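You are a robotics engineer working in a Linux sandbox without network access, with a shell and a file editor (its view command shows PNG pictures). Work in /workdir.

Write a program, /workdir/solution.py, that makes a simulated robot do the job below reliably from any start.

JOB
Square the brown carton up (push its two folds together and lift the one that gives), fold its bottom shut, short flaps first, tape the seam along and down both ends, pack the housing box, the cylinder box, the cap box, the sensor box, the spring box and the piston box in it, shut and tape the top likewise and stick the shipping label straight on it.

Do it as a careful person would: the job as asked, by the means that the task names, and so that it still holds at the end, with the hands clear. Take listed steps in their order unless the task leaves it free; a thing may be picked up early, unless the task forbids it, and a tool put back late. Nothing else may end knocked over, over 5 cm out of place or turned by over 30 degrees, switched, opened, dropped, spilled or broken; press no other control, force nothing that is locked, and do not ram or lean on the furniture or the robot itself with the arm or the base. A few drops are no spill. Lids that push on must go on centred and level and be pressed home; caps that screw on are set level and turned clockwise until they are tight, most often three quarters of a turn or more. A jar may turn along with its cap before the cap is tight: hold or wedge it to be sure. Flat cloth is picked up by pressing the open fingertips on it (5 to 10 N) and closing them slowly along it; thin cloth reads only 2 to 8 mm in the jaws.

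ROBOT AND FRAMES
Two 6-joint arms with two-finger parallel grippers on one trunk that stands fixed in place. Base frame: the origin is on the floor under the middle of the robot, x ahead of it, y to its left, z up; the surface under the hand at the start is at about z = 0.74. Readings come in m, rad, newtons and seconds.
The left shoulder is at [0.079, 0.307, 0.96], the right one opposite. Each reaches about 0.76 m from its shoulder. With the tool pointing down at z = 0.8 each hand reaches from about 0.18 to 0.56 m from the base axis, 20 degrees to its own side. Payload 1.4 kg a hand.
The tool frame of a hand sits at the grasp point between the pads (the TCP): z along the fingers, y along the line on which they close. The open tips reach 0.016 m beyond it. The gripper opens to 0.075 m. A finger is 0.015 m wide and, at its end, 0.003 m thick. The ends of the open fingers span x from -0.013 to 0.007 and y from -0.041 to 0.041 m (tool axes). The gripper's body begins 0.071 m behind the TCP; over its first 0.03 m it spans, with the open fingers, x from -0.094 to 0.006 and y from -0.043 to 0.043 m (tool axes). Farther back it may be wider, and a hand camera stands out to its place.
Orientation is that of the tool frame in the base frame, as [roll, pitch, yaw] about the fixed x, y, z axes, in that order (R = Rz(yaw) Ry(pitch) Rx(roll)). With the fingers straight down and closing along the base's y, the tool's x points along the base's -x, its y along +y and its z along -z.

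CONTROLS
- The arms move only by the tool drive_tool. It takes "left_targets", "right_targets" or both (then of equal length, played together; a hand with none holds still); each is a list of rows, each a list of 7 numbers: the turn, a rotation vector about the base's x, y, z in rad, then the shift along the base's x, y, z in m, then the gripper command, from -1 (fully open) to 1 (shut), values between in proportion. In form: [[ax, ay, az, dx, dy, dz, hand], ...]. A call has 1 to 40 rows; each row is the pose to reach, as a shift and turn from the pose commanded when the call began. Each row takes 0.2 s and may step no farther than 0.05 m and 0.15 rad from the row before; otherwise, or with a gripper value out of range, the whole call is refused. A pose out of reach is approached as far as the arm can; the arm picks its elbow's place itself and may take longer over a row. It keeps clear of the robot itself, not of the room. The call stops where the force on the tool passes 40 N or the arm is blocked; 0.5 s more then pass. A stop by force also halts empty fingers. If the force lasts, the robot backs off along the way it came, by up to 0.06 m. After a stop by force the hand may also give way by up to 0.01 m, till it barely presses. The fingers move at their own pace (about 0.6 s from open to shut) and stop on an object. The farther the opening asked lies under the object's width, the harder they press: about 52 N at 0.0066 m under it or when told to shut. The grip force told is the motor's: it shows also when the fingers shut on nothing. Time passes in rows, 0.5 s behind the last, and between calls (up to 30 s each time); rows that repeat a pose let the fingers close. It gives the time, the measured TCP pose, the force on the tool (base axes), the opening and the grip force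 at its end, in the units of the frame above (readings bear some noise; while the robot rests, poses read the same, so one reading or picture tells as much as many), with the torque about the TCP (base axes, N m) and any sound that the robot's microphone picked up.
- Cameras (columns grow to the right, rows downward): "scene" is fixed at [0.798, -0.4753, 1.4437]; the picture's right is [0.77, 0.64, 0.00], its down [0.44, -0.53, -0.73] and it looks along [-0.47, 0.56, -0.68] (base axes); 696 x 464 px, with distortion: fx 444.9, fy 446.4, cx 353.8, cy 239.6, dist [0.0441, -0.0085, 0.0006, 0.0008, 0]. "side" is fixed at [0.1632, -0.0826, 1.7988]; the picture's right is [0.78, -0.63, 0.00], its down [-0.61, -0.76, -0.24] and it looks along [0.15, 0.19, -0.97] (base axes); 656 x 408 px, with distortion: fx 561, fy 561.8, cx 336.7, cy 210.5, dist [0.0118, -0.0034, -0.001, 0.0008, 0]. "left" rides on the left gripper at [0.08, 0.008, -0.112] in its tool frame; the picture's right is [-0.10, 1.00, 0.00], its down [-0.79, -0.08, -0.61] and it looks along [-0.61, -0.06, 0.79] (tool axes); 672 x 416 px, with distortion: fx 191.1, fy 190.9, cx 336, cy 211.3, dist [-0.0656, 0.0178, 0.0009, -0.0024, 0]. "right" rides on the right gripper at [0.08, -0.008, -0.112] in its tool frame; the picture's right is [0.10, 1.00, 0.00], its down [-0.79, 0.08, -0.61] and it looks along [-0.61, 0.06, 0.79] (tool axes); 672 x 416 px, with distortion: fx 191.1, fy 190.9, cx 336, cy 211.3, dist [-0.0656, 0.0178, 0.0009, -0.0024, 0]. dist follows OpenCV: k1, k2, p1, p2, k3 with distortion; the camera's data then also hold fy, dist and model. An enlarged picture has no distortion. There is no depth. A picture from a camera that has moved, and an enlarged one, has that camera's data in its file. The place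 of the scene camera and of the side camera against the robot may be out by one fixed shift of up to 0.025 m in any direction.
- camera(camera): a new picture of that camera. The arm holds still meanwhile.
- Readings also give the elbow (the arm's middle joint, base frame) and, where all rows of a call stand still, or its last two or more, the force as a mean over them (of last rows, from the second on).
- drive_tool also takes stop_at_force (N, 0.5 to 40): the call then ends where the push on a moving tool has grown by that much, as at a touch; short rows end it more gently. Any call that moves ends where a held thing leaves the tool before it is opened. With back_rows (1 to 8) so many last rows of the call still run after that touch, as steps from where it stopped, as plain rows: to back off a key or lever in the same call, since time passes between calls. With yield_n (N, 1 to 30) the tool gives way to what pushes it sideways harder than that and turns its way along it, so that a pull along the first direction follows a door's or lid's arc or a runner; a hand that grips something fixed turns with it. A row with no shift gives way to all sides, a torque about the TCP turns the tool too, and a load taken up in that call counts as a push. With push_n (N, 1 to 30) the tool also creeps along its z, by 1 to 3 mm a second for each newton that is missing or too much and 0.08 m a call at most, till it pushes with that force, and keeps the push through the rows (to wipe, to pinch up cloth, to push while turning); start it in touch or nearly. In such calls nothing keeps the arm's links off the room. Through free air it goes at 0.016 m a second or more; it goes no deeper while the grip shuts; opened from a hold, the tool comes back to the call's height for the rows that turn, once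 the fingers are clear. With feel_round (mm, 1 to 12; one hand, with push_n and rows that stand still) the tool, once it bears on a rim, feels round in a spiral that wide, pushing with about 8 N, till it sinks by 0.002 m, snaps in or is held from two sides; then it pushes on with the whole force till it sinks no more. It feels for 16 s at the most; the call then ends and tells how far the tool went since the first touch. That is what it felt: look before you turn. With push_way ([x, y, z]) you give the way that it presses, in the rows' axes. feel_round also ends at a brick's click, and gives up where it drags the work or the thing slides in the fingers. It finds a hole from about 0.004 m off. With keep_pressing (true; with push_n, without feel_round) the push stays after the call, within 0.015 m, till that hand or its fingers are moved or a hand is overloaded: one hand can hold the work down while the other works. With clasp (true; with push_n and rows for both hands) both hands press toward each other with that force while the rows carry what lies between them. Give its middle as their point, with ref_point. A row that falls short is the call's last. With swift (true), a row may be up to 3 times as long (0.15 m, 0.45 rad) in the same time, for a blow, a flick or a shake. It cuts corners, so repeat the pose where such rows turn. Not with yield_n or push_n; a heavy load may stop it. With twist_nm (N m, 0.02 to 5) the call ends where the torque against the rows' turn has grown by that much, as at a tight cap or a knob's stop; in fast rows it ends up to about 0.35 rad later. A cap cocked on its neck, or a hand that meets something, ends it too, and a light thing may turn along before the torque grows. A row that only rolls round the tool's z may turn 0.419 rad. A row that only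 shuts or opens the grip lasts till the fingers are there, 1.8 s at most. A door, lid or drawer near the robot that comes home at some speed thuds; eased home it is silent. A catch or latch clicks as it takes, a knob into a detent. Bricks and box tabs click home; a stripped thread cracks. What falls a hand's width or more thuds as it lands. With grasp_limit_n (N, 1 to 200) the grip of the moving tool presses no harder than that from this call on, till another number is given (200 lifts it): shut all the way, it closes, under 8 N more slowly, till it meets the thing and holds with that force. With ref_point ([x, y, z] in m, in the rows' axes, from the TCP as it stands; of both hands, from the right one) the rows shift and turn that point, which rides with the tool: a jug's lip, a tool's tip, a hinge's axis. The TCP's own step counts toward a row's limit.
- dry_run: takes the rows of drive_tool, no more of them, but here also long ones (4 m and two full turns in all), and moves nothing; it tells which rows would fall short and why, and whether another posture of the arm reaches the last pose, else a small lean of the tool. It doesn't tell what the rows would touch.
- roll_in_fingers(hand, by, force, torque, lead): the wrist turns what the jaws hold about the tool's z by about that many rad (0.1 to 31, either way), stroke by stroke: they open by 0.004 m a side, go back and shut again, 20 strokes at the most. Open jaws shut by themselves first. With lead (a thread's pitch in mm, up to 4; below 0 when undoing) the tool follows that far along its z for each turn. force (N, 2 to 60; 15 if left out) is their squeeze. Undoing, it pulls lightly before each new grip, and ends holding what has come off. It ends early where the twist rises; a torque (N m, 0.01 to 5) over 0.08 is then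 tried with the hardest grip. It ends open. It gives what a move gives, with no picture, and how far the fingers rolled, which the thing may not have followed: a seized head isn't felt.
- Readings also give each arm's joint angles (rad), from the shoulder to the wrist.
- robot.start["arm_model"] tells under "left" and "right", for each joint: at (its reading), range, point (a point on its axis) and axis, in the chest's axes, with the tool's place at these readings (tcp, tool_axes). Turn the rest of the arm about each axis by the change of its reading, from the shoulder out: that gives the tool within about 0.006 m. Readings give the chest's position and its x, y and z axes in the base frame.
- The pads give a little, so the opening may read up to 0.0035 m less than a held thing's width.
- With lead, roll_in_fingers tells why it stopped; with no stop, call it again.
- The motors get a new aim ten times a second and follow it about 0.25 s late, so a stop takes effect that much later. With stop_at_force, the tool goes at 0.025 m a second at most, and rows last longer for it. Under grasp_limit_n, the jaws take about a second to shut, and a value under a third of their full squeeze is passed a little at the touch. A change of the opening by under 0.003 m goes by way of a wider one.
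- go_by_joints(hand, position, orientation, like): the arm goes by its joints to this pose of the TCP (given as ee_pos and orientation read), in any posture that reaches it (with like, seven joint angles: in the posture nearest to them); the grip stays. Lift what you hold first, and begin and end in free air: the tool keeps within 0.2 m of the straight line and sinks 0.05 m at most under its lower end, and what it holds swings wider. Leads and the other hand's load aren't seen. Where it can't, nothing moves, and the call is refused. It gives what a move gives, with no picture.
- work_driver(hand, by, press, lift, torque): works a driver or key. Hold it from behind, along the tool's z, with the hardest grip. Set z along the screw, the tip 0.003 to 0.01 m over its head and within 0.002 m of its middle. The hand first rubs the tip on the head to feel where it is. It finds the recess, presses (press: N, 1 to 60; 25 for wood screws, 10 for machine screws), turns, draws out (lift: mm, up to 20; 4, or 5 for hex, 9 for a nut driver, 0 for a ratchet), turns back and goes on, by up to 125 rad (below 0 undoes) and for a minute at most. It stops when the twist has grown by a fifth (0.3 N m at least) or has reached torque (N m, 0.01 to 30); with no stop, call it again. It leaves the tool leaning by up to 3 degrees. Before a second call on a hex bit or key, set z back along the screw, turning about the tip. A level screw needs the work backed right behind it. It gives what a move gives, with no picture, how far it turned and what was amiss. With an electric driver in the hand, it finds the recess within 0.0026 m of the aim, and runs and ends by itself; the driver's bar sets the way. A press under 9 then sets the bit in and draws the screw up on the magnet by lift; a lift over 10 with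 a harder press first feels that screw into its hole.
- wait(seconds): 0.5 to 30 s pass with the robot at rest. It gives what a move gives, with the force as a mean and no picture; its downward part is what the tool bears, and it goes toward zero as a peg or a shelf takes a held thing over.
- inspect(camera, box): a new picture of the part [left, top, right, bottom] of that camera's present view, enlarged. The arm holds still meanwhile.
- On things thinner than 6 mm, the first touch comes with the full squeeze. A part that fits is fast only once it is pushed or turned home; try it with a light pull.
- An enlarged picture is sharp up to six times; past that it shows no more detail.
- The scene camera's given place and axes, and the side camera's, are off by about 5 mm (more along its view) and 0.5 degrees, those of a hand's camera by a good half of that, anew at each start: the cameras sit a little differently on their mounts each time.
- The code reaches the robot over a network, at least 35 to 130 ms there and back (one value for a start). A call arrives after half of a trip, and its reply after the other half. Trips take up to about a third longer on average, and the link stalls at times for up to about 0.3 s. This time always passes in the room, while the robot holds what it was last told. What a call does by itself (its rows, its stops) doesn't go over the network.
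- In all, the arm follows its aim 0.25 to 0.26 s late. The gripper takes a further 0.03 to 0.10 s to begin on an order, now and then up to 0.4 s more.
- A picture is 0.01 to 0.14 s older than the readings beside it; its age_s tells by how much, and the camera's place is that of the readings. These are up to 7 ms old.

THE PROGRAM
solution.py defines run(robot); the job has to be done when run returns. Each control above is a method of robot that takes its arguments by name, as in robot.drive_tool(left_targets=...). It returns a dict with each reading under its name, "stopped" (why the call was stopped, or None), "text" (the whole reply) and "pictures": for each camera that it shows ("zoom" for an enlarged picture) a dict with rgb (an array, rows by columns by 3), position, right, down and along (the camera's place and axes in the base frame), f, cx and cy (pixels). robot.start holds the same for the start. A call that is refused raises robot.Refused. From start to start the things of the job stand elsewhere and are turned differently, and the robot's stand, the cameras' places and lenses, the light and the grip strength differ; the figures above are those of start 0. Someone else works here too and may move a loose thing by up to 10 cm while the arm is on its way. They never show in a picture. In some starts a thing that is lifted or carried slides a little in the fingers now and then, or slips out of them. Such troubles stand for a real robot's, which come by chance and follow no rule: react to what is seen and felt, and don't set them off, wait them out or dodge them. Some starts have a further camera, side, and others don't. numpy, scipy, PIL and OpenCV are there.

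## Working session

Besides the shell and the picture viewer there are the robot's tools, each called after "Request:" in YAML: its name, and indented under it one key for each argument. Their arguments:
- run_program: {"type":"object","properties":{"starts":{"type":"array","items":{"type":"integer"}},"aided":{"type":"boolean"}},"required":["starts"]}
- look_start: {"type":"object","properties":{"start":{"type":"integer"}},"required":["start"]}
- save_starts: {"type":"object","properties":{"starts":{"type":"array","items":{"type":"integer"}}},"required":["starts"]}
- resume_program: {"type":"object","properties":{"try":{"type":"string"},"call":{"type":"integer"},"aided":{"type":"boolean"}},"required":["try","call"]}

Start 0 reads:
time_s: 0.0
left_ee_pos: [0.2704, 0.398, 0.956]
left_orientation: [3.135, -0.002, 3.141]
left_force: [0.4, -0.2, 0.3]
left_wrist_torque: [-0.02, -0.01, -0.01]
left_opening: 0.075
left_grip_force: 0.2
left_joint angles: [-0.363, 0.005, 0.0, 1.916, 1.22, 1.578, -0.363]
left_elbow: [0.08, 0.3049, 1.2224]
right_ee_pos: [0.2682, 0.0354, 0.9784]
right_orientation: [-3.124, -0.011, -3.14]
right_force: [-0.7, -0.2, -0.9]
right_wrist_torque: [-0.03, 0.04, 0.03]
right_opening: 0.0751
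right_grip_force: 0.0
right_joint angles: [0.927, 0.635, 0.0, 0.991, 1.534, 1.573, 0.925]
right_elbow: [0.1649, -0.1581, 1.172]
chest position: [0.0, 0.0001, 0.96]
chest axes: [[1.0, -0.0002, 0.0], [0.0002, 1.0, 0.0], [0.0, 0.0, 1.0]]
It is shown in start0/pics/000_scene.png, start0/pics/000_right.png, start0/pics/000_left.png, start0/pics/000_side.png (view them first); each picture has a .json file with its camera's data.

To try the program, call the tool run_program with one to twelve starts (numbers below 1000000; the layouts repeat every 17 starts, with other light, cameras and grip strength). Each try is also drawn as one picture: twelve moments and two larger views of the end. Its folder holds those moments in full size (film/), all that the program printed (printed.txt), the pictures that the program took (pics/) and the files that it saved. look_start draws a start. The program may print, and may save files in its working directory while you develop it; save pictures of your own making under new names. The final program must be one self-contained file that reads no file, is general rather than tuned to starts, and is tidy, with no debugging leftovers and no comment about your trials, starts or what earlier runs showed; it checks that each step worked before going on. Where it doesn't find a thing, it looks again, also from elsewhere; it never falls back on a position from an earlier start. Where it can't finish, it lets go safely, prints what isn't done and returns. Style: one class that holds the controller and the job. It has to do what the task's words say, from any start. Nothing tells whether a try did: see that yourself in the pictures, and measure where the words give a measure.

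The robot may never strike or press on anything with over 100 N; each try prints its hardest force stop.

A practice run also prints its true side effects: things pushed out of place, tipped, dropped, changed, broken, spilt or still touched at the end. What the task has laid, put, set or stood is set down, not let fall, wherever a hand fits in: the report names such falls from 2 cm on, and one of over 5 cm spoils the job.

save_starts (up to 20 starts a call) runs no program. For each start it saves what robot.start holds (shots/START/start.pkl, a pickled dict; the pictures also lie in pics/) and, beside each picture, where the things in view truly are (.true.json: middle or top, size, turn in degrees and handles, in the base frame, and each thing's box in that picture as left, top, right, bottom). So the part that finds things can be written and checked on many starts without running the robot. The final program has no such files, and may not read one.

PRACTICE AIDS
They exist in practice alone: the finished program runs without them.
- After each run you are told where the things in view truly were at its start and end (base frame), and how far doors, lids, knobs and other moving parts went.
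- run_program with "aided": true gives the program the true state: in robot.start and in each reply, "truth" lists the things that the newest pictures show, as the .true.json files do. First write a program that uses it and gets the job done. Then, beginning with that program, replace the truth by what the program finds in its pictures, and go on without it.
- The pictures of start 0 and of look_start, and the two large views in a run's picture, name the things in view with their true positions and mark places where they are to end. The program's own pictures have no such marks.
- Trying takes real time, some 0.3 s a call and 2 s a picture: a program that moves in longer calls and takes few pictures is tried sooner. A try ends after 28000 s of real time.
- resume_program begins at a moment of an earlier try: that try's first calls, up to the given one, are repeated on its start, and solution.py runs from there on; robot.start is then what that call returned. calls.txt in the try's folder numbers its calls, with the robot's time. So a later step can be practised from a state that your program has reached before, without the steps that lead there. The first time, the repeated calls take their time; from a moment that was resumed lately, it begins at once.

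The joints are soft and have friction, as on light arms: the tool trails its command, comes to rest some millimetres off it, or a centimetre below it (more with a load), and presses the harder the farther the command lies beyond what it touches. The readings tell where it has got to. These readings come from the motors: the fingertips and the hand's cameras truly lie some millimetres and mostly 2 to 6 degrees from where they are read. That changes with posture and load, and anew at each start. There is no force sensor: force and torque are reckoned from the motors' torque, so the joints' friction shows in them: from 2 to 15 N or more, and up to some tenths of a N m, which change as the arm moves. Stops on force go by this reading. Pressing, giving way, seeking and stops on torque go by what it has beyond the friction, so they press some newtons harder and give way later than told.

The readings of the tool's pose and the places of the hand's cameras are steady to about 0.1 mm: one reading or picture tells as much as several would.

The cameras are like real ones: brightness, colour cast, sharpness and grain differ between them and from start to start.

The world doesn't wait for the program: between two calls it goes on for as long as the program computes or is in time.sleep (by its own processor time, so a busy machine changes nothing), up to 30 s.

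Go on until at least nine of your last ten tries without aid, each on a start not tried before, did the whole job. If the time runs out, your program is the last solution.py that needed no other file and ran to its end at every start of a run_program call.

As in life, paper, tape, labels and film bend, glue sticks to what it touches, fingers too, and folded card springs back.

```bash
cd /workdir; ls -laR . | head -50; for f in start0/pics/*.json; do echo $f; cat $f; echo; done; nproc; free -g; python3 -V
```

```text
.:
total 16
drwxr-xr-x  4 agent agent 4096 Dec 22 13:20 .
drwxr-xr-x 22 root  root  4096 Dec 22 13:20 ..
drwxr-xr-x  2 agent agent 4096 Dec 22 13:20 pics
drwxr-xr-x  3 agent agent 4096 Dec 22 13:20 start0

./pics:
total 8
drwxr-xr-x 2 agent agent 4096 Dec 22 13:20 .
drwxr-xr-x 4 agent agent 4096 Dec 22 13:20 ..

./start0:
total 12
drwxr-xr-x 3 agent agent 4096 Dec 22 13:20 .
drwxr-xr-x 4 agent agent 4096 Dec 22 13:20 ..
drwxr-xr-x 2 agent agent 4096 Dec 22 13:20 pics

./start0/pics:
total 1532
drwxr-xr-x 2 agent agent   4096 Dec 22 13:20 .
drwxr-xr-x 3 agent agent   4096 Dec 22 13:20 ..
-rw-r--r-- 1 agent agent    278 Jan  1  1970 000_left.json
-rw-r--r-- 1 agent agent 348849 Jan  1  1970 000_left.png
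-rw-r--r-- 1 agent agent    274 Jan  1  1970 000_right.json
-rw-r--r-- 1 agent agent 353612 Jan  1  1970 000_right.png
-rw-r--r-- 1 agent agent    273 Jan  1  1970 000_scene.json
-rw-r--r-- 1 agent agent 447870 Jan  1  1970 000_scene.png
-rw-r--r-- 1 agent agent    277 Jan  1  1970 000_side.json
-rw-r--r-- 1 agent agent 384477 Jan  1  1970 000_side.png
start0/pics/000_left.json
{"position": [0.1908, 0.4053, 1.0669], "right": [0.0969, 0.9953, 0.0066], "down": [0.7885, -0.0808, 0.6097], "along": [0.6075, -0.0538, -0.7926], "f": 191.1, "cx": 336.0, "cy": 211.3, "fy": 190.9, "dist": [-0.0656, 0.0178, 0.0009, -0.0024, 0], "model": "radial", "age_s": 0.032}
start0/pics/000_right.json
{"position": [0.1897, 0.0294, 1.0914], "right": [-0.1, 0.9949, -0.0161], "down": [0.7941, 0.0896, 0.6012], "along": [0.5995, 0.0473, -0.799], "f": 191.1, "cx": 336.0, "cy": 211.3, "fy": 190.9, "dist": [-0.0656, 0.0178, 0.0009, -0.0024, 0], "model": "radial", "age_s": 0.029}
start0/pics/000_scene.json
{"position": [0.798, -0.4753, 1.4437], "right": [0.7706, 0.6373, 0.0], "down": [0.4358, -0.527, -0.7296], "along": [-0.465, 0.5623, -0.6839], "f": 444.9, "cx": 353.8, "cy": 239.6, "fy": 446.4, "dist": [0.0441, -0.0085, 0.0006, 0.0008, 0], "model": "radial", "age_s": 0.076}
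start0/pics/000_side.json
{"position": [0.1632, -0.0826, 1.7988], "right": [0.7779, -0.6284, 0.0], "down": [-0.6101, -0.7553, -0.2393], "along": [0.1504, 0.1862, -0.9709], "f": 561.0, "cx": 336.7, "cy": 210.5, "fy": 561.8, "dist": [0.0118, -0.0034, -0.001, 0.0008, 0], "model": "radial", "age_s": 0.058}
2
               total        used        free      shared  buff/cache   available
Mem:               3           0           3           0           0           3
Swap:              0           0           0
Python 3.13.15
```

View /workdir/start0/pics/000_scene.png

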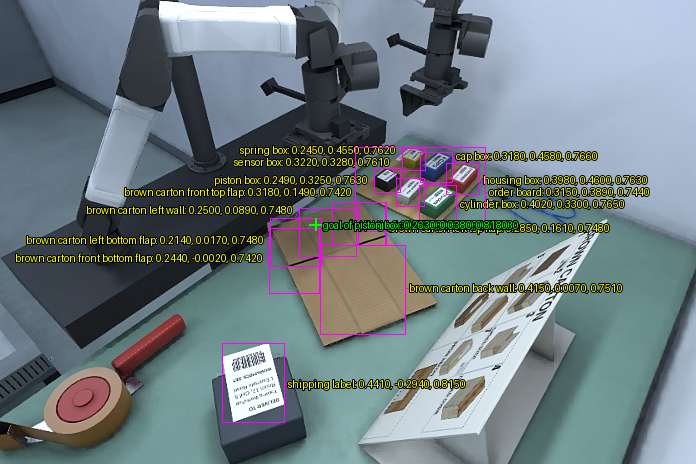

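View /workdir/start0/pics/000_side.png

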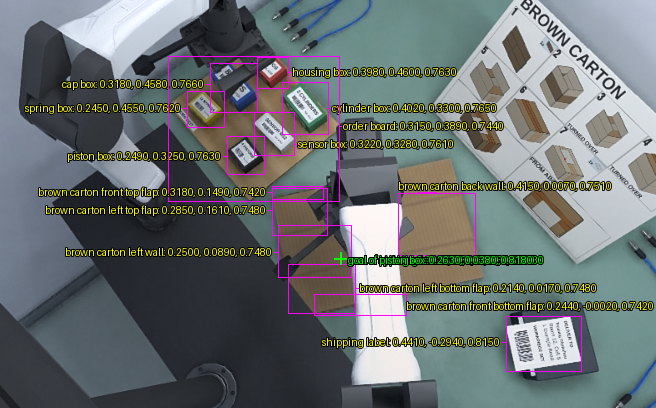

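View /workdir/start0/pics/000_left.png

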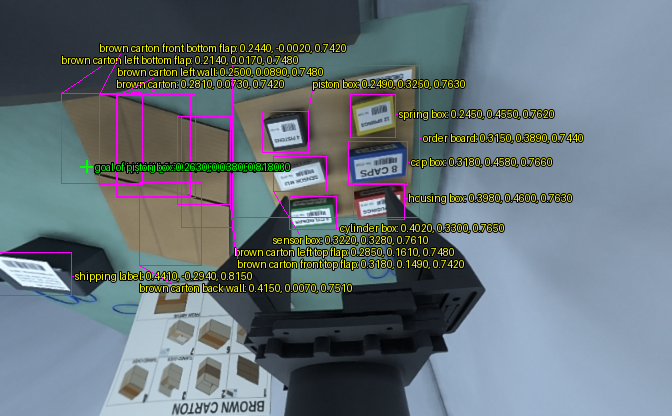

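View /workdir/start0/pics/000_right.png

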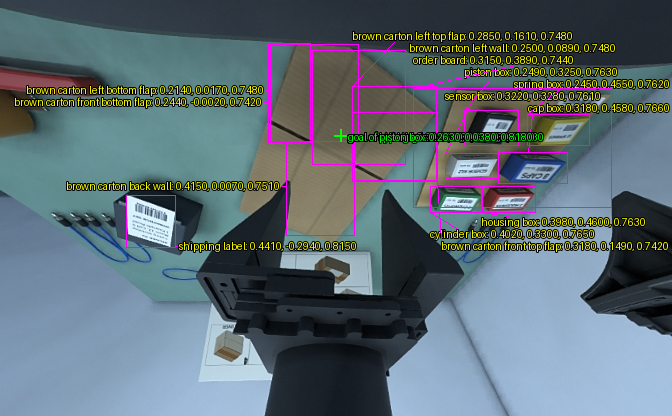

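Request:
save_starts:
  starts: [0,1,2,3,4,5,6,7,8,9,10,11,12,13,14,15,16]

```text
shots/0: start.pkl, pics/000_scene.true.json, pics/000_right.true.json, pics/000_left.true.json, pics/000_side.true.json
shots/1: start.pkl, pics/000_scene.true.json, pics/000_right.true.json, pics/000_left.true.json, pics/000_side.true.json
shots/2: start.pkl, pics/000_scene.true.json, pics/000_right.true.json, pics/000_left.true.json, pics/000_side.true.json
shots/3: start.pkl, pics/000_scene.true.json, pics/000_right.true.json, pics/000_left.true.json, pics/000_side.true.json
shots/4: start.pkl, pics/000_scene.true.json, pics/000_right.true.json, pics/000_left.true.json, pics/000_side.true.json
shots/5: start.pkl, pics/000_scene.true.json, pics/000_right.true.json, pics/000_left.true.json, pics/000_side.true.json
shots/6: start.pkl, pics/000_scene.true.json, pics/000_right.true.json, pics/000_left.true.json, pics/000_side.true.json
shots/7: start.pkl, pics/000_scene.true.json, pics/000_right.true.json, pics/000_left.true.json, pics/000_side.true.json
shots/8: start.pkl, pics/000_scene.true.json, pics/000_right.true.json, pics/000_left.true.json, pics/000_side.true.json
shots/9: start.pkl, pics/000_scene.true.json, pics/000_right.true.json, pics/000_left.true.json, pics/000_side.true.json
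shots/10: start.pkl, pics/000_scene.true.json, pics/000_right.true.json, pics/000_left.true.json, pics/000_side.true.json
shots/11: start.pkl, pics/000_scene.true.json, pics/000_right.true.json, pics/000_left.true.json, pics/000_side.true.json
shots/12: start.pkl, pics/000_scene.true.json, pics/000_right.true.json, pics/000_left.true.json, pics/000_side.true.json
shots/13: start.pkl, pics/000_scene.true.json, pics/000_right.true.json, pics/000_left.true.json, pics/000_side.true.json
shots/14: start.pkl, pics/000_scene.true.json, pics/000_right.true.json, pics/000_left.true.json, pics/000_side.true.json
shots/15: start.pkl, pics/000_scene.true.json, pics/000_right.true.json, pics/000_left.true.json, pics/000_side.true.json
shots/16: start.pkl, pics/000_scene.true.json, pics/000_right.true.json, pics/000_left.true.json, pics/000_side.true.json
```

```bash
cd /workdir; ls -R shots/0; for f in shots/0/pics/*.true.json; do echo $f; python3 -c "
import json,sys
d=json.load(open('$f'))
for x in (d if isinstance(d,list) else d.items()): print(x)
"; done; python3 -c "
import pickle
d=pickle.load(open('shots/0/start.pkl','rb'))
for k,v in d.items():
    if k=='pictures':
        for c,p in v.items(): print(c,{a:(b.shape if a=='rgb' else b) for a,b in p.items()})
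    else: print(k,v)
"; pip list 2>/dev/null
```

```text
shots/0:
pics
start.pkl

shots/0/pics:
000_left.json
000_left.png
000_left.true.json
000_right.json
000_right.png
000_right.true.json
000_scene.json
000_scene.png
000_scene.true.json
000_side.json
000_side.png
000_side.true.json
shots/0/pics/000_left.true.json
('time_s', 0.0)
('things', [{'name': 'brown carton', 'centre': [0.281, 0.073, 0.742], 'size': [0.22, 0.091, 0.004], 'yaw': -26.0, 'tilt': 0, 'foot_top_z': [0.74, 0.743], 'box': [116, 94, 195, 197]}, {'name': 'housing box', 'centre': [0.398, 0.46, 0.763], 'size': [0.088, 0.046, 0.03], 'yaw': -86.0, 'tilt': 0, 'foot_top_z': [0.748, 0.778], 'box': [353, 183, 404, 219]}, {'name': 'brown carton inside', 'top': [0.263, 0.038, 0.818], 'size': [0.208, 0.138], 'yaw': -26.0}, {'name': 'cylinder box', 'centre': [0.402, 0.33, 0.765], 'size': [0.088, 0.046, 0.034], 'yaw': -91.0, 'tilt': 0, 'foot_top_z': [0.748, 0.782], 'box': [289, 196, 336, 229]}, {'name': 'cap box', 'centre': [0.318, 0.458, 0.766], 'size': [0.088, 0.046, 0.036], 'yaw': -89.0, 'tilt': 0, 'foot_top_z': [0.748, 0.784], 'box': [348, 141, 407, 184]}, {'name': 'sensor box', 'centre': [0.322, 0.328, 0.761], 'size': [0.08, 0.036, 0.026], 'yaw': -85.0, 'tilt': 0, 'foot_top_z': [0.748, 0.774], 'box': [273, 156, 326, 191]}, {'name': 'spring box', 'centre': [0.245, 0.455, 0.762], 'size': [0.056, 0.042, 0.028], 'yaw': -84.0, 'tilt': 0, 'foot_top_z': [0.748, 0.776], 'box': [350, 94, 395, 137]}, {'name': 'piston box', 'centre': [0.249, 0.325, 0.763], 'size': [0.052, 0.046, 0.03], 'yaw': -90.0, 'tilt': 0, 'foot_top_z': [0.748, 0.778], 'box': [262, 111, 308, 152]}, {'name': 'shipping label', 'centre': [0.441, -0.294, 0.815], 'size': [0.076, 0.114, 0.0], 'yaw': -120.0, 'tilt': 0, 'foot_top_z': [0.814, 0.816], 'box': [-19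, 252, 71, 295]}, {'name': 'order board', 'centre': [0.315, 0.389, 0.744], 'size': [0.27, 0.24, 0.008], 'yaw': -88.0, 'tilt': 0, 'foot_top_z': [0.74, 0.748], 'box': [232, 65, 419, 217]}, {'name': 'brown carton left wall', 'centre': [0.25, 0.089, 0.748], 'moves': 'turns', 'axis': [-0.44, -0.9, 0.0], 'pivot': [0.317, 0.056, 0.749], 'now': 2.0, 'shut_open': [90.0, 0.0], 'box': [117, 95, 190, 196]}, {'name': 'brown carton left bottom flap', 'centre': [0.214, 0.017, 0.748], 'handles': [[0.222, -0.02, 0.749]], 'moves': 'turns', 'axis': [0.9, -0.44, 0.03], 'pivot': [0.231, 0.051, 0.748], 'now': 0.0, 'shut_open': [90.0, 0.0], 'box': [61, 93, 142, 183]}, {'name': 'brown carton front bottom flap', 'centre': [0.244, -0.002, 0.742], 'handles': [[0.199, -0.013, 0.742]], 'moves': 'turns', 'axis': [-0.9, 0.44, 0.0], 'pivot': [0.261, 0.032, 0.742], 'now': 0.0, 'shut_open': [90.0, 0.0], 'box': [99, 94, 142, 184]}, {'name': 'brown carton left top flap', 'centre': [0.285, 0.161, 0.748], 'handles': [[0.298, 0.187, 0.748]], 'moves': 'turns', 'axis': [-0.9, 0.44, -0.03], 'pivot': [0.268, 0.126, 0.748], 'now': 0.0, 'shut_open': [90.0, 0.0], 'box': [177, 116, 230, 204]}, {'name': 'brown carton front top flap', 'centre': [0.318, 0.149, 0.742], 'handles': [[0.331, 0.175, 0.742]], 'moves': 'turns', 'axis': [0.9, -0.44, 0.0], 'pivot': [0.301, 0.114, 0.742], 'now': 0.0, 'shut_open': [90.0, 0.0], 'box': [181, 116, 233, 227]}, {'name': 'brown carton back wall', 'centre': [0.415, 0.007, 0.751], 'moves': 'turns', 'axis': [-0.44, -0.9, 0.0], 'pivot': [0.514, -0.042, 0.749], 'now': 178.0, 'shut_open': [90.0, 0.0], 'box': [139, 182, 201, 265]}])
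shots/0/pics/000_right.true.json
('time_s', 0.0)
('things', [{'name': 'brown carton', 'centre': [0.281, 0.073, 0.742], 'size': [0.22, 0.091, 0.004], 'yaw': -26.0, 'tilt': 0, 'foot_top_z': [0.74, 0.743]}, {'name': 'housing box', 'centre': [0.398, 0.46, 0.763], 'size': [0.088, 0.046, 0.03], 'yaw': -86.0, 'tilt': 0, 'foot_top_z': [0.748, 0.778], 'box': [481, 186, 535, 212]}, {'name': 'brown carton inside', 'top': [0.263, 0.038, 0.818], 'size': [0.208, 0.138], 'yaw': -26.0}, {'name': 'cylinder box', 'centre': [0.402, 0.33, 0.765], 'size': [0.088, 0.046, 0.034], 'yaw': -91.0, 'tilt': 0, 'foot_top_z': [0.748, 0.782], 'box': [430, 186, 482, 212]}, {'name': 'cap box', 'centre': [0.318, 0.458, 0.766], 'size': [0.088, 0.046, 0.036], 'yaw': -89.0, 'tilt': 0, 'foot_top_z': [0.748, 0.784], 'box': [498, 152, 567, 183]}, {'name': 'sensor box', 'centre': [0.322, 0.328, 0.761], 'size': [0.08, 0.036, 0.026], 'yaw': -85.0, 'tilt': 0, 'foot_top_z': [0.748, 0.774], 'box': [445, 153, 498, 178]}, {'name': 'spring box', 'centre': [0.245, 0.455, 0.762], 'size': [0.056, 0.042, 0.028], 'yaw': -84.0, 'tilt': 0, 'foot_top_z': [0.748, 0.776], 'box': [527, 114, 589, 145]}, {'name': 'piston box', 'centre': [0.249, 0.325, 0.763], 'size': [0.052, 0.046, 0.03], 'yaw': -90.0, 'tilt': 0, 'foot_top_z': [0.748, 0.778], 'box': [464, 110, 518, 145]}, {'name': 'shipping label', 'centre': [0.441, -0.294, 0.815], 'size': [0.076, 0.114, 0.0], 'yaw': -120.0, 'tilt': 0, 'foot_top_z': [0.814, 0.816], 'box': [126, 195, 175, 247]}, {'name': 'order board', 'centre': [0.315, 0.389, 0.744], 'size': [0.27, 0.24, 0.008], 'yaw': -88.0, 'tilt': 0, 'foot_top_z': [0.74, 0.748], 'box': [413, 88, 611, 207]}, {'name': 'brown carton left wall', 'centre': [0.25, 0.089, 0.748], 'moves': 'turns', 'axis': [-0.44, -0.9, 0.0], 'pivot': [0.317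, 0.056, 0.749], 'now': 2.0, 'shut_open': [90.0, 0.0], 'box': [312, 50, 405, 164]}, {'name': 'brown carton left bottom flap', 'centre': [0.214, 0.017, 0.748], 'handles': [[0.222, -0.02, 0.749]], 'moves': 'turns', 'axis': [0.9, -0.44, 0.03], 'pivot': [0.231, 0.051, 0.748], 'now': 0.0, 'shut_open': [90.0, 0.0], 'box': [270, 44, 358, 141]}, {'name': 'brown carton front bottom flap', 'centre': [0.244, -0.002, 0.742], 'handles': [[0.199, -0.013, 0.742]], 'moves': 'turns', 'axis': [-0.9, 0.44, 0.0], 'pivot': [0.261, 0.032, 0.742], 'now': 0.0, 'shut_open': [90.0, 0.0], 'box': [268, 43, 310, 142]}, {'name': 'brown carton left top flap', 'centre': [0.285, 0.161, 0.748], 'handles': [[0.298, 0.187, 0.748]], 'moves': 'turns', 'axis': [-0.9, 0.44, -0.03], 'pivot': [0.268, 0.126, 0.748], 'now': 0.0, 'shut_open': [90.0, 0.0], 'box': [352, 86, 436, 180]}, {'name': 'brown carton front top flap', 'centre': [0.318, 0.149, 0.742], 'handles': [[0.331, 0.175, 0.742]], 'moves': 'turns', 'axis': [0.9, -0.44, 0.0], 'pivot': [0.301, 0.114, 0.742], 'now': 0.0, 'shut_open': [90.0, 0.0], 'box': [352, 112, 437, 181]}, {'name': 'brown carton back wall', 'centre': [0.415, 0.007, 0.751], 'moves': 'turns', 'axis': [-0.44, -0.9, 0.0], 'pivot': [0.514, -0.042, 0.749], 'now': 178.0, 'shut_open': [90.0, 0.0], 'box': [286, 141, 354, 235]}])
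shots/0/pics/000_scene.true.json
('time_s', 0.0)
('things', [{'name': 'brown carton', 'centre': [0.281, 0.073, 0.742], 'size': [0.22, 0.091, 0.004], 'yaw': -26.0, 'tilt': 0, 'foot_top_z': [0.74, 0.743]}, {'name': 'housing box', 'centre': [0.398, 0.46, 0.763], 'size': [0.088, 0.046, 0.03], 'yaw': -86.0, 'tilt': 0, 'foot_top_z': [0.748, 0.778], 'box': [446, 163, 479, 194]}, {'name': 'brown carton inside', 'top': [0.263, 0.038, 0.818], 'size': [0.208, 0.138], 'yaw': -26.0}, {'name': 'cylinder box', 'centre': [0.402, 0.33, 0.765], 'size': [0.088, 0.046, 0.034], 'yaw': -91.0, 'tilt': 0, 'foot_top_z': [0.748, 0.782], 'box': [419, 185, 456, 220]}, {'name': 'cap box', 'centre': [0.318, 0.458, 0.766], 'size': [0.088, 0.046, 0.036], 'yaw': -89.0, 'tilt': 0, 'foot_top_z': [0.748, 0.784], 'box': [420, 152, 452, 182]}, {'name': 'sensor box', 'centre': [0.322, 0.328, 0.761], 'size': [0.08, 0.036, 0.026], 'yaw': -85.0, 'tilt': 0, 'foot_top_z': [0.748, 0.774], 'box': [396, 178, 424, 206]}, {'name': 'spring box', 'centre': [0.245, 0.455, 0.762], 'size': [0.056, 0.042, 0.028], 'yaw': -84.0, 'tilt': 0, 'foot_top_z': [0.748, 0.776], 'box': [402, 148, 425, 170]}, {'name': 'piston box', 'centre': [0.249, 0.325, 0.763], 'size': [0.052, 0.046, 0.03], 'yaw': -90.0, 'tilt': 0, 'foot_top_z': [0.748, 0.778], 'box': [374, 168, 400, 192]}, {'name': 'shipping label', 'centre': [0.441, -0.294, 0.815], 'size': [0.076, 0.114, 0.0], 'yaw': -120.0, 'tilt': 0, 'foot_top_z': [0.814, 0.816], 'box': [222, 343, 284, 422]}, {'name': 'order board', 'centre': [0.315, 0.389, 0.744], 'size': [0.27, 0.24, 0.008], 'yaw': -88.0, 'tilt': 0, 'foot_top_z': [0.74, 0.748], 'box': [355, 147, 485, 231]}, {'name': 'brown carton left wall', 'centre': [0.25, 0.089, 0.748], 'moves': 'turns', 'axis': [-0.44, -0.9, 0.0], 'pivot': [0.317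, 0.056, 0.749], 'now': 2.0, 'shut_open': [90.0, 0.0], 'box': [299, 208, 356, 256]}, {'name': 'brown carton left bottom flap', 'centre': [0.214, 0.017, 0.748], 'handles': [[0.222, -0.02, 0.749]], 'moves': 'turns', 'axis': [0.9, -0.44, 0.03], 'pivot': [0.231, 0.051, 0.748], 'now': 0.0, 'shut_open': [90.0, 0.0], 'box': [270, 218, 321, 266]}, {'name': 'brown carton front bottom flap', 'centre': [0.244, -0.002, 0.742], 'handles': [[0.199, -0.013, 0.742]], 'moves': 'turns', 'axis': [-0.9, 0.44, 0.0], 'pivot': [0.261, 0.032, 0.742], 'now': 0.0, 'shut_open': [90.0, 0.0], 'box': [269, 228, 319, 293]}, {'name': 'brown carton left top flap', 'centre': [0.285, 0.161, 0.748], 'handles': [[0.298, 0.187, 0.748]], 'moves': 'turns', 'axis': [-0.9, 0.44, -0.03], 'pivot': [0.268, 0.126, 0.748], 'now': 0.0, 'shut_open': [90.0, 0.0], 'box': [332, 202, 385, 245]}, {'name': 'brown carton front top flap', 'centre': [0.318, 0.149, 0.742], 'handles': [[0.331, 0.175, 0.742]], 'moves': 'turns', 'axis': [0.9, -0.44, 0.0], 'pivot': [0.301, 0.114, 0.742], 'now': 0.0, 'shut_open': [90.0, 0.0], 'box': [358, 202, 386, 245]}, {'name': 'brown carton back wall', 'centre': [0.415, 0.007, 0.751], 'moves': 'turns', 'axis': [-0.44, -0.9, 0.0], 'pivot': [0.514, -0.042, 0.749], 'now': 178.0, 'shut_open': [90.0, 0.0], 'box': [320, 245, 405, 334]}])
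shots/0/pics/000_side.true.json
('time_s', 0.0)
('things', [{'name': 'brown carton', 'centre': [0.281, 0.073, 0.742], 'size': [0.22, 0.091, 0.004], 'yaw': -26.0, 'tilt': 0, 'foot_top_z': [0.74, 0.743]}, {'name': 'housing box', 'centre': [0.398, 0.46, 0.763], 'size': [0.088, 0.046, 0.03], 'yaw': -86.0, 'tilt': 0, 'foot_top_z': [0.748, 0.778], 'box': [257, 57, 288, 88]}, {'name': 'brown carton inside', 'top': [0.263, 0.038, 0.818], 'size': [0.208, 0.138], 'yaw': -26.0}, {'name': 'cylinder box', 'centre': [0.402, 0.33, 0.765], 'size': [0.088, 0.046, 0.034], 'yaw': -91.0, 'tilt': 0, 'foot_top_z': [0.748, 0.782], 'box': [282, 82, 328, 134]}, {'name': 'cap box', 'centre': [0.318, 0.458, 0.766], 'size': [0.088, 0.046, 0.036], 'yaw': -89.0, 'tilt': 0, 'foot_top_z': [0.748, 0.784], 'box': [210, 63, 257, 112]}, {'name': 'sensor box', 'centre': [0.322, 0.328, 0.761], 'size': [0.08, 0.036, 0.026], 'yaw': -85.0, 'tilt': 0, 'foot_top_z': [0.748, 0.774], 'box': [254, 112, 294, 155]}, {'name': 'spring box', 'centre': [0.245, 0.455, 0.762], 'size': [0.056, 0.042, 0.028], 'yaw': -84.0, 'tilt': 0, 'foot_top_z': [0.748, 0.776], 'box': [187, 91, 224, 127]}, {'name': 'piston box', 'centre': [0.249, 0.325, 0.763], 'size': [0.052, 0.046, 0.03], 'yaw': -90.0, 'tilt': 0, 'foot_top_z': [0.748, 0.778], 'box': [227, 136, 264, 174]}, {'name': 'shipping label', 'centre': [0.441, -0.294, 0.815], 'size': [0.076, 0.114, 0.0], 'yaw': -120.0, 'tilt': 0, 'foot_top_z': [0.814, 0.816], 'box': [506, 316, 581, 371]}, {'name': 'order board', 'centre': [0.315, 0.389, 0.744], 'size': [0.27, 0.24, 0.008], 'yaw': -88.0, 'tilt': 0, 'foot_top_z': [0.74, 0.748], 'box': [168, 56, 339, 201]}, {'name': 'brown carton left wall', 'centre': [0.25, 0.089, 0.748], 'moves': 'turns', 'axis': [-0.44, -0.9, 0.0], 'pivot': [0.317,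 0.056, 0.749], 'now': 2.0, 'shut_open': [90.0, 0.0], 'box': [278, 225, 351, 277]}, {'name': 'brown carton left bottom flap', 'centre': [0.214, 0.017, 0.748], 'handles': [[0.222, -0.02, 0.749]], 'moves': 'turns', 'axis': [0.9, -0.44, 0.03], 'pivot': [0.231, 0.051, 0.748], 'now': 0.0, 'shut_open': [90.0, 0.0], 'box': [288, 264, 355, 313]}, {'name': 'brown carton front bottom flap', 'centre': [0.244, -0.002, 0.742], 'handles': [[0.199, -0.013, 0.742]], 'moves': 'turns', 'axis': [-0.9, 0.44, 0.0], 'pivot': [0.261, 0.032, 0.742], 'now': 0.0, 'shut_open': [90.0, 0.0], 'box': [314, 294, 406, 315]}, {'name': 'brown carton left top flap', 'centre': [0.285, 0.161, 0.748], 'handles': [[0.298, 0.187, 0.748]], 'moves': 'turns', 'axis': [-0.9, 0.44, -0.03], 'pivot': [0.268, 0.126, 0.748], 'now': 0.0, 'shut_open': [90.0, 0.0], 'box': [272, 188, 327, 235]}, {'name': 'brown carton front top flap', 'centre': [0.318, 0.149, 0.742], 'handles': [[0.331, 0.175, 0.742]], 'moves': 'turns', 'axis': [0.9, -0.44, 0.0], 'pivot': [0.301, 0.114, 0.742], 'now': 0.0, 'shut_open': [90.0, 0.0], 'box': [272, 186, 323, 199]}, {'name': 'brown carton back wall', 'centre': [0.415, 0.007, 0.751], 'moves': 'turns', 'axis': [-0.44, -0.9, 0.0], 'pivot': [0.514, -0.042, 0.749], 'now': 178.0, 'shut_open': [90.0, 0.0], 'box': [398, 193, 475, 255]}])
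stopped None
text time_s: 0.0
left_ee_pos: [0.2704, 0.398, 0.956]
left_orientation: [3.135, -0.002, 3.141]
left_force: [0.4, -0.2, 0.3]
left_wrist_torque: [-0.02, -0.01, -0.01]
left_opening: 0.075
left_grip_force: 0.2
left_joint angles: [-0.363, 0.005, 0.0, 1.916, 1.22, 1.578, -0.363]
left_elbow: [0.08, 0.3049, 1.2224]
right_ee_pos: [0.2682, 0.0354, 0.9784]
right_orientation: [-3.124, -0.011, -3.14]
right_force: [-0.7, -0.2, -0.9]
right_wrist_torque: [-0.03, 0.04, 0.03]
right_opening: 0.0751
right_grip_force: 0.0
right_joint angles: [0.927, 0.635, 0.0, 0.991, 1.534, 1.573, 0.925]
right_elbow: [0.1649, -0.1581, 1.172]
chest position: [0.0, 0.0001, 0.96]
chest axes: [[1.0, -0.0002, 0.0], [0.0002, 1.0, 0.0], [0.0, 0.0, 1.0]]
time_s 0.0
left_ee_pos [0.2704, 0.398, 0.956]
left_orientation [3.135, -0.002, 3.141]
left_force [0.4, -0.2, 0.3]
left_wrist_torque [-0.02, -0.01, -0.01]
left_opening 0.075
left_grip_force 0.2
left_joint angles [-0.363, 0.005, 0.0, 1.916, 1.22, 1.578, -0.363]
left_elbow [0.08, 0.3049, 1.2224]
right_ee_pos [0.2682, 0.0354, 0.9784]
right_orientation [-3.124, -0.011, -3.14]
right_force [-0.7, -0.2, -0.9]
right_wrist_torque [-0.03, 0.04, 0.03]
right_opening 0.0751
right_grip_force 0.0
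right_joint angles [0.927, 0.635, 0.0, 0.991, 1.534, 1.573, 0.925]
right_elbow [0.1649, -0.1581, 1.172]
chest position [0.0, 0.0001, 0.96]
chest axes [[1.0, -0.0002, 0.0], [0.0002, 1.0, 0.0], [0.0, 0.0, 1.0]]
scene {'position': array([ 0.798 , -0.4753,  1.4437]), 'right': array([0.7706, 0.6373, 0.    ]), 'down': array([ 0.4358, -0.527 , -0.7296]), 'along': array([-0.465 ,  0.5623, -0.6839]), 'f': 444.9, 'cx': 353.8, 'cy': 239.6, 'fy': 446.4, 'dist': array([ 0.0441, -0.0085,  0.0006,  0.0008,  0.    ]), 'model': 'radial', 'age_s': 0.076, 'rgb': (464, 696, 3)}
right {'position': array([0.1897, 0.0294, 1.0914]), 'right': array([-0.1   ,  0.9949, -0.0161]), 'down': array([0.7941, 0.0896, 0.6012]), 'along': array([ 0.5995,  0.0473, -0.799 ]), 'f': 191.1, 'cx': 336.0, 'cy': 211.3, 'fy': 190.9, 'dist': array([-0.0656,  0.0178,  0.0009, -0.0024,  0.    ]), 'model': 'radial', 'age_s': 0.029, 'rgb': (416, 672, 3)}
left {'position': array([0.1908, 0.4053, 1.0669]), 'right': array([0.0969, 0.9953, 0.0066]), 'down': array([ 0.7885, -0.0808,  0.6097]), 'along': array([ 0.6075, -0.0538, -0.7926]), 'f': 191.1, 'cx': 336.0, 'cy': 211.3, 'fy': 190.9, 'dist': array([-0.0656,  0.0178,  0.0009, -0.0024,  0.    ]), 'model': 'radial', 'age_s': 0.032, 'rgb': (416, 672, 3)}
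side {'position': array([ 0.1632, -0.0826,  1.7988]), 'right': array([ 0.7779, -0.6284,  0.    ]), 'down': array([-0.6101, -0.7553, -0.2393]), 'along': array([ 0.1504,  0.1862, -0.9709]), 'f': 561.0, 'cx': 336.7, 'cy': 210.5, 'fy': 561.8, 'dist': array([ 0.0118, -0.0034, -0.001 ,  0.0008,  0.    ]), 'model': 'radial', 'age_s': 0.058, 'rgb': (408, 656, 3)}
arm_model {'left': {'at': [-0.36373, 0.00559, 0.0, 1.91567, 1.21929, 1.57725, -0.3632], 'range': [[-2.58309, 3.01942], [-1.53589, 2.05949], [0.0, 0.0], [0.03491, 3.05433], [-1.53589, 1.53589], [0.03491, 3.10669], [-2.05949, 2.05949]], 'point': [[0.06, 0.3, -0.0409], [0.0787, 0.3071, 0.0], [0.0787, 0.3071, 0.0], [0.0801, 0.3076, 0.264], [0.3144, 0.3968, 0.2362], [0.3514, 0.4109, 0.1623], [0.3144, 0.3971, 0.1269]], 'axis': [[0.0, 0.0, -1.0], [-0.3558, 0.9346, 0.0], [0.0, 0.0, 0.0], [-0.3558, 0.9346, 0.0], [-0.3558, 0.9346, 0.0], [0.9346, 0.3558, 0.001], [0.0013, -0.0065, 1.0]], 'slides': [False, False, False, False, False, False, False], 'tcp': [0.2702, 0.3979, -0.004], 'tool_axes': [[-1.0, -0.0006, 0.0013], [-0.0006, 1.0, 0.0065], [-0.0013, 0.0065, -1.0]]}, 'right': {'at': [0.92729, 0.636, 0.0, 0.99205, 1.53432, 1.57307, 0.92468], 'range': [[-2.58309, 3.01942], [-1.53589, 2.05949], [0.0, 0.0], [0.03491, 3.05433], [-1.53589, 1.53589], [0.03491, 3.10669], [-2.05949, 2.05949]], 'point': [[0.06, -0.3, -0.0409], [0.072, -0.284, 0.0], [0.072, -0.284, 0.0], [0.1661, -0.1585, 0.2124], [0.3149, 0.0399, 0.2582], [0.3377, 0.0702, 0.1834], [0.3136, 0.038, 0.149]], 'axis': [[0.0, 0.0, 1.0], [-0.8, 0.6, 0.0], [0.0, 0.0, 0.0], [-0.8, 0.6, 0.0], [-0.8, 0.6, 0.0], [-0.5999, -0.7998, 0.0209], [-0.0108, -0.018, -0.9998]], 'slides': [False, False, False, False, False, False, False], 'tcp': [0.2682, 0.0355, 0.0185], 'tool_axes': [[-0.9999, -0.0025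, 0.0108], [-0.0026, 0.9998, -0.018], [-0.0108, -0.018, -0.9998]]}}
```

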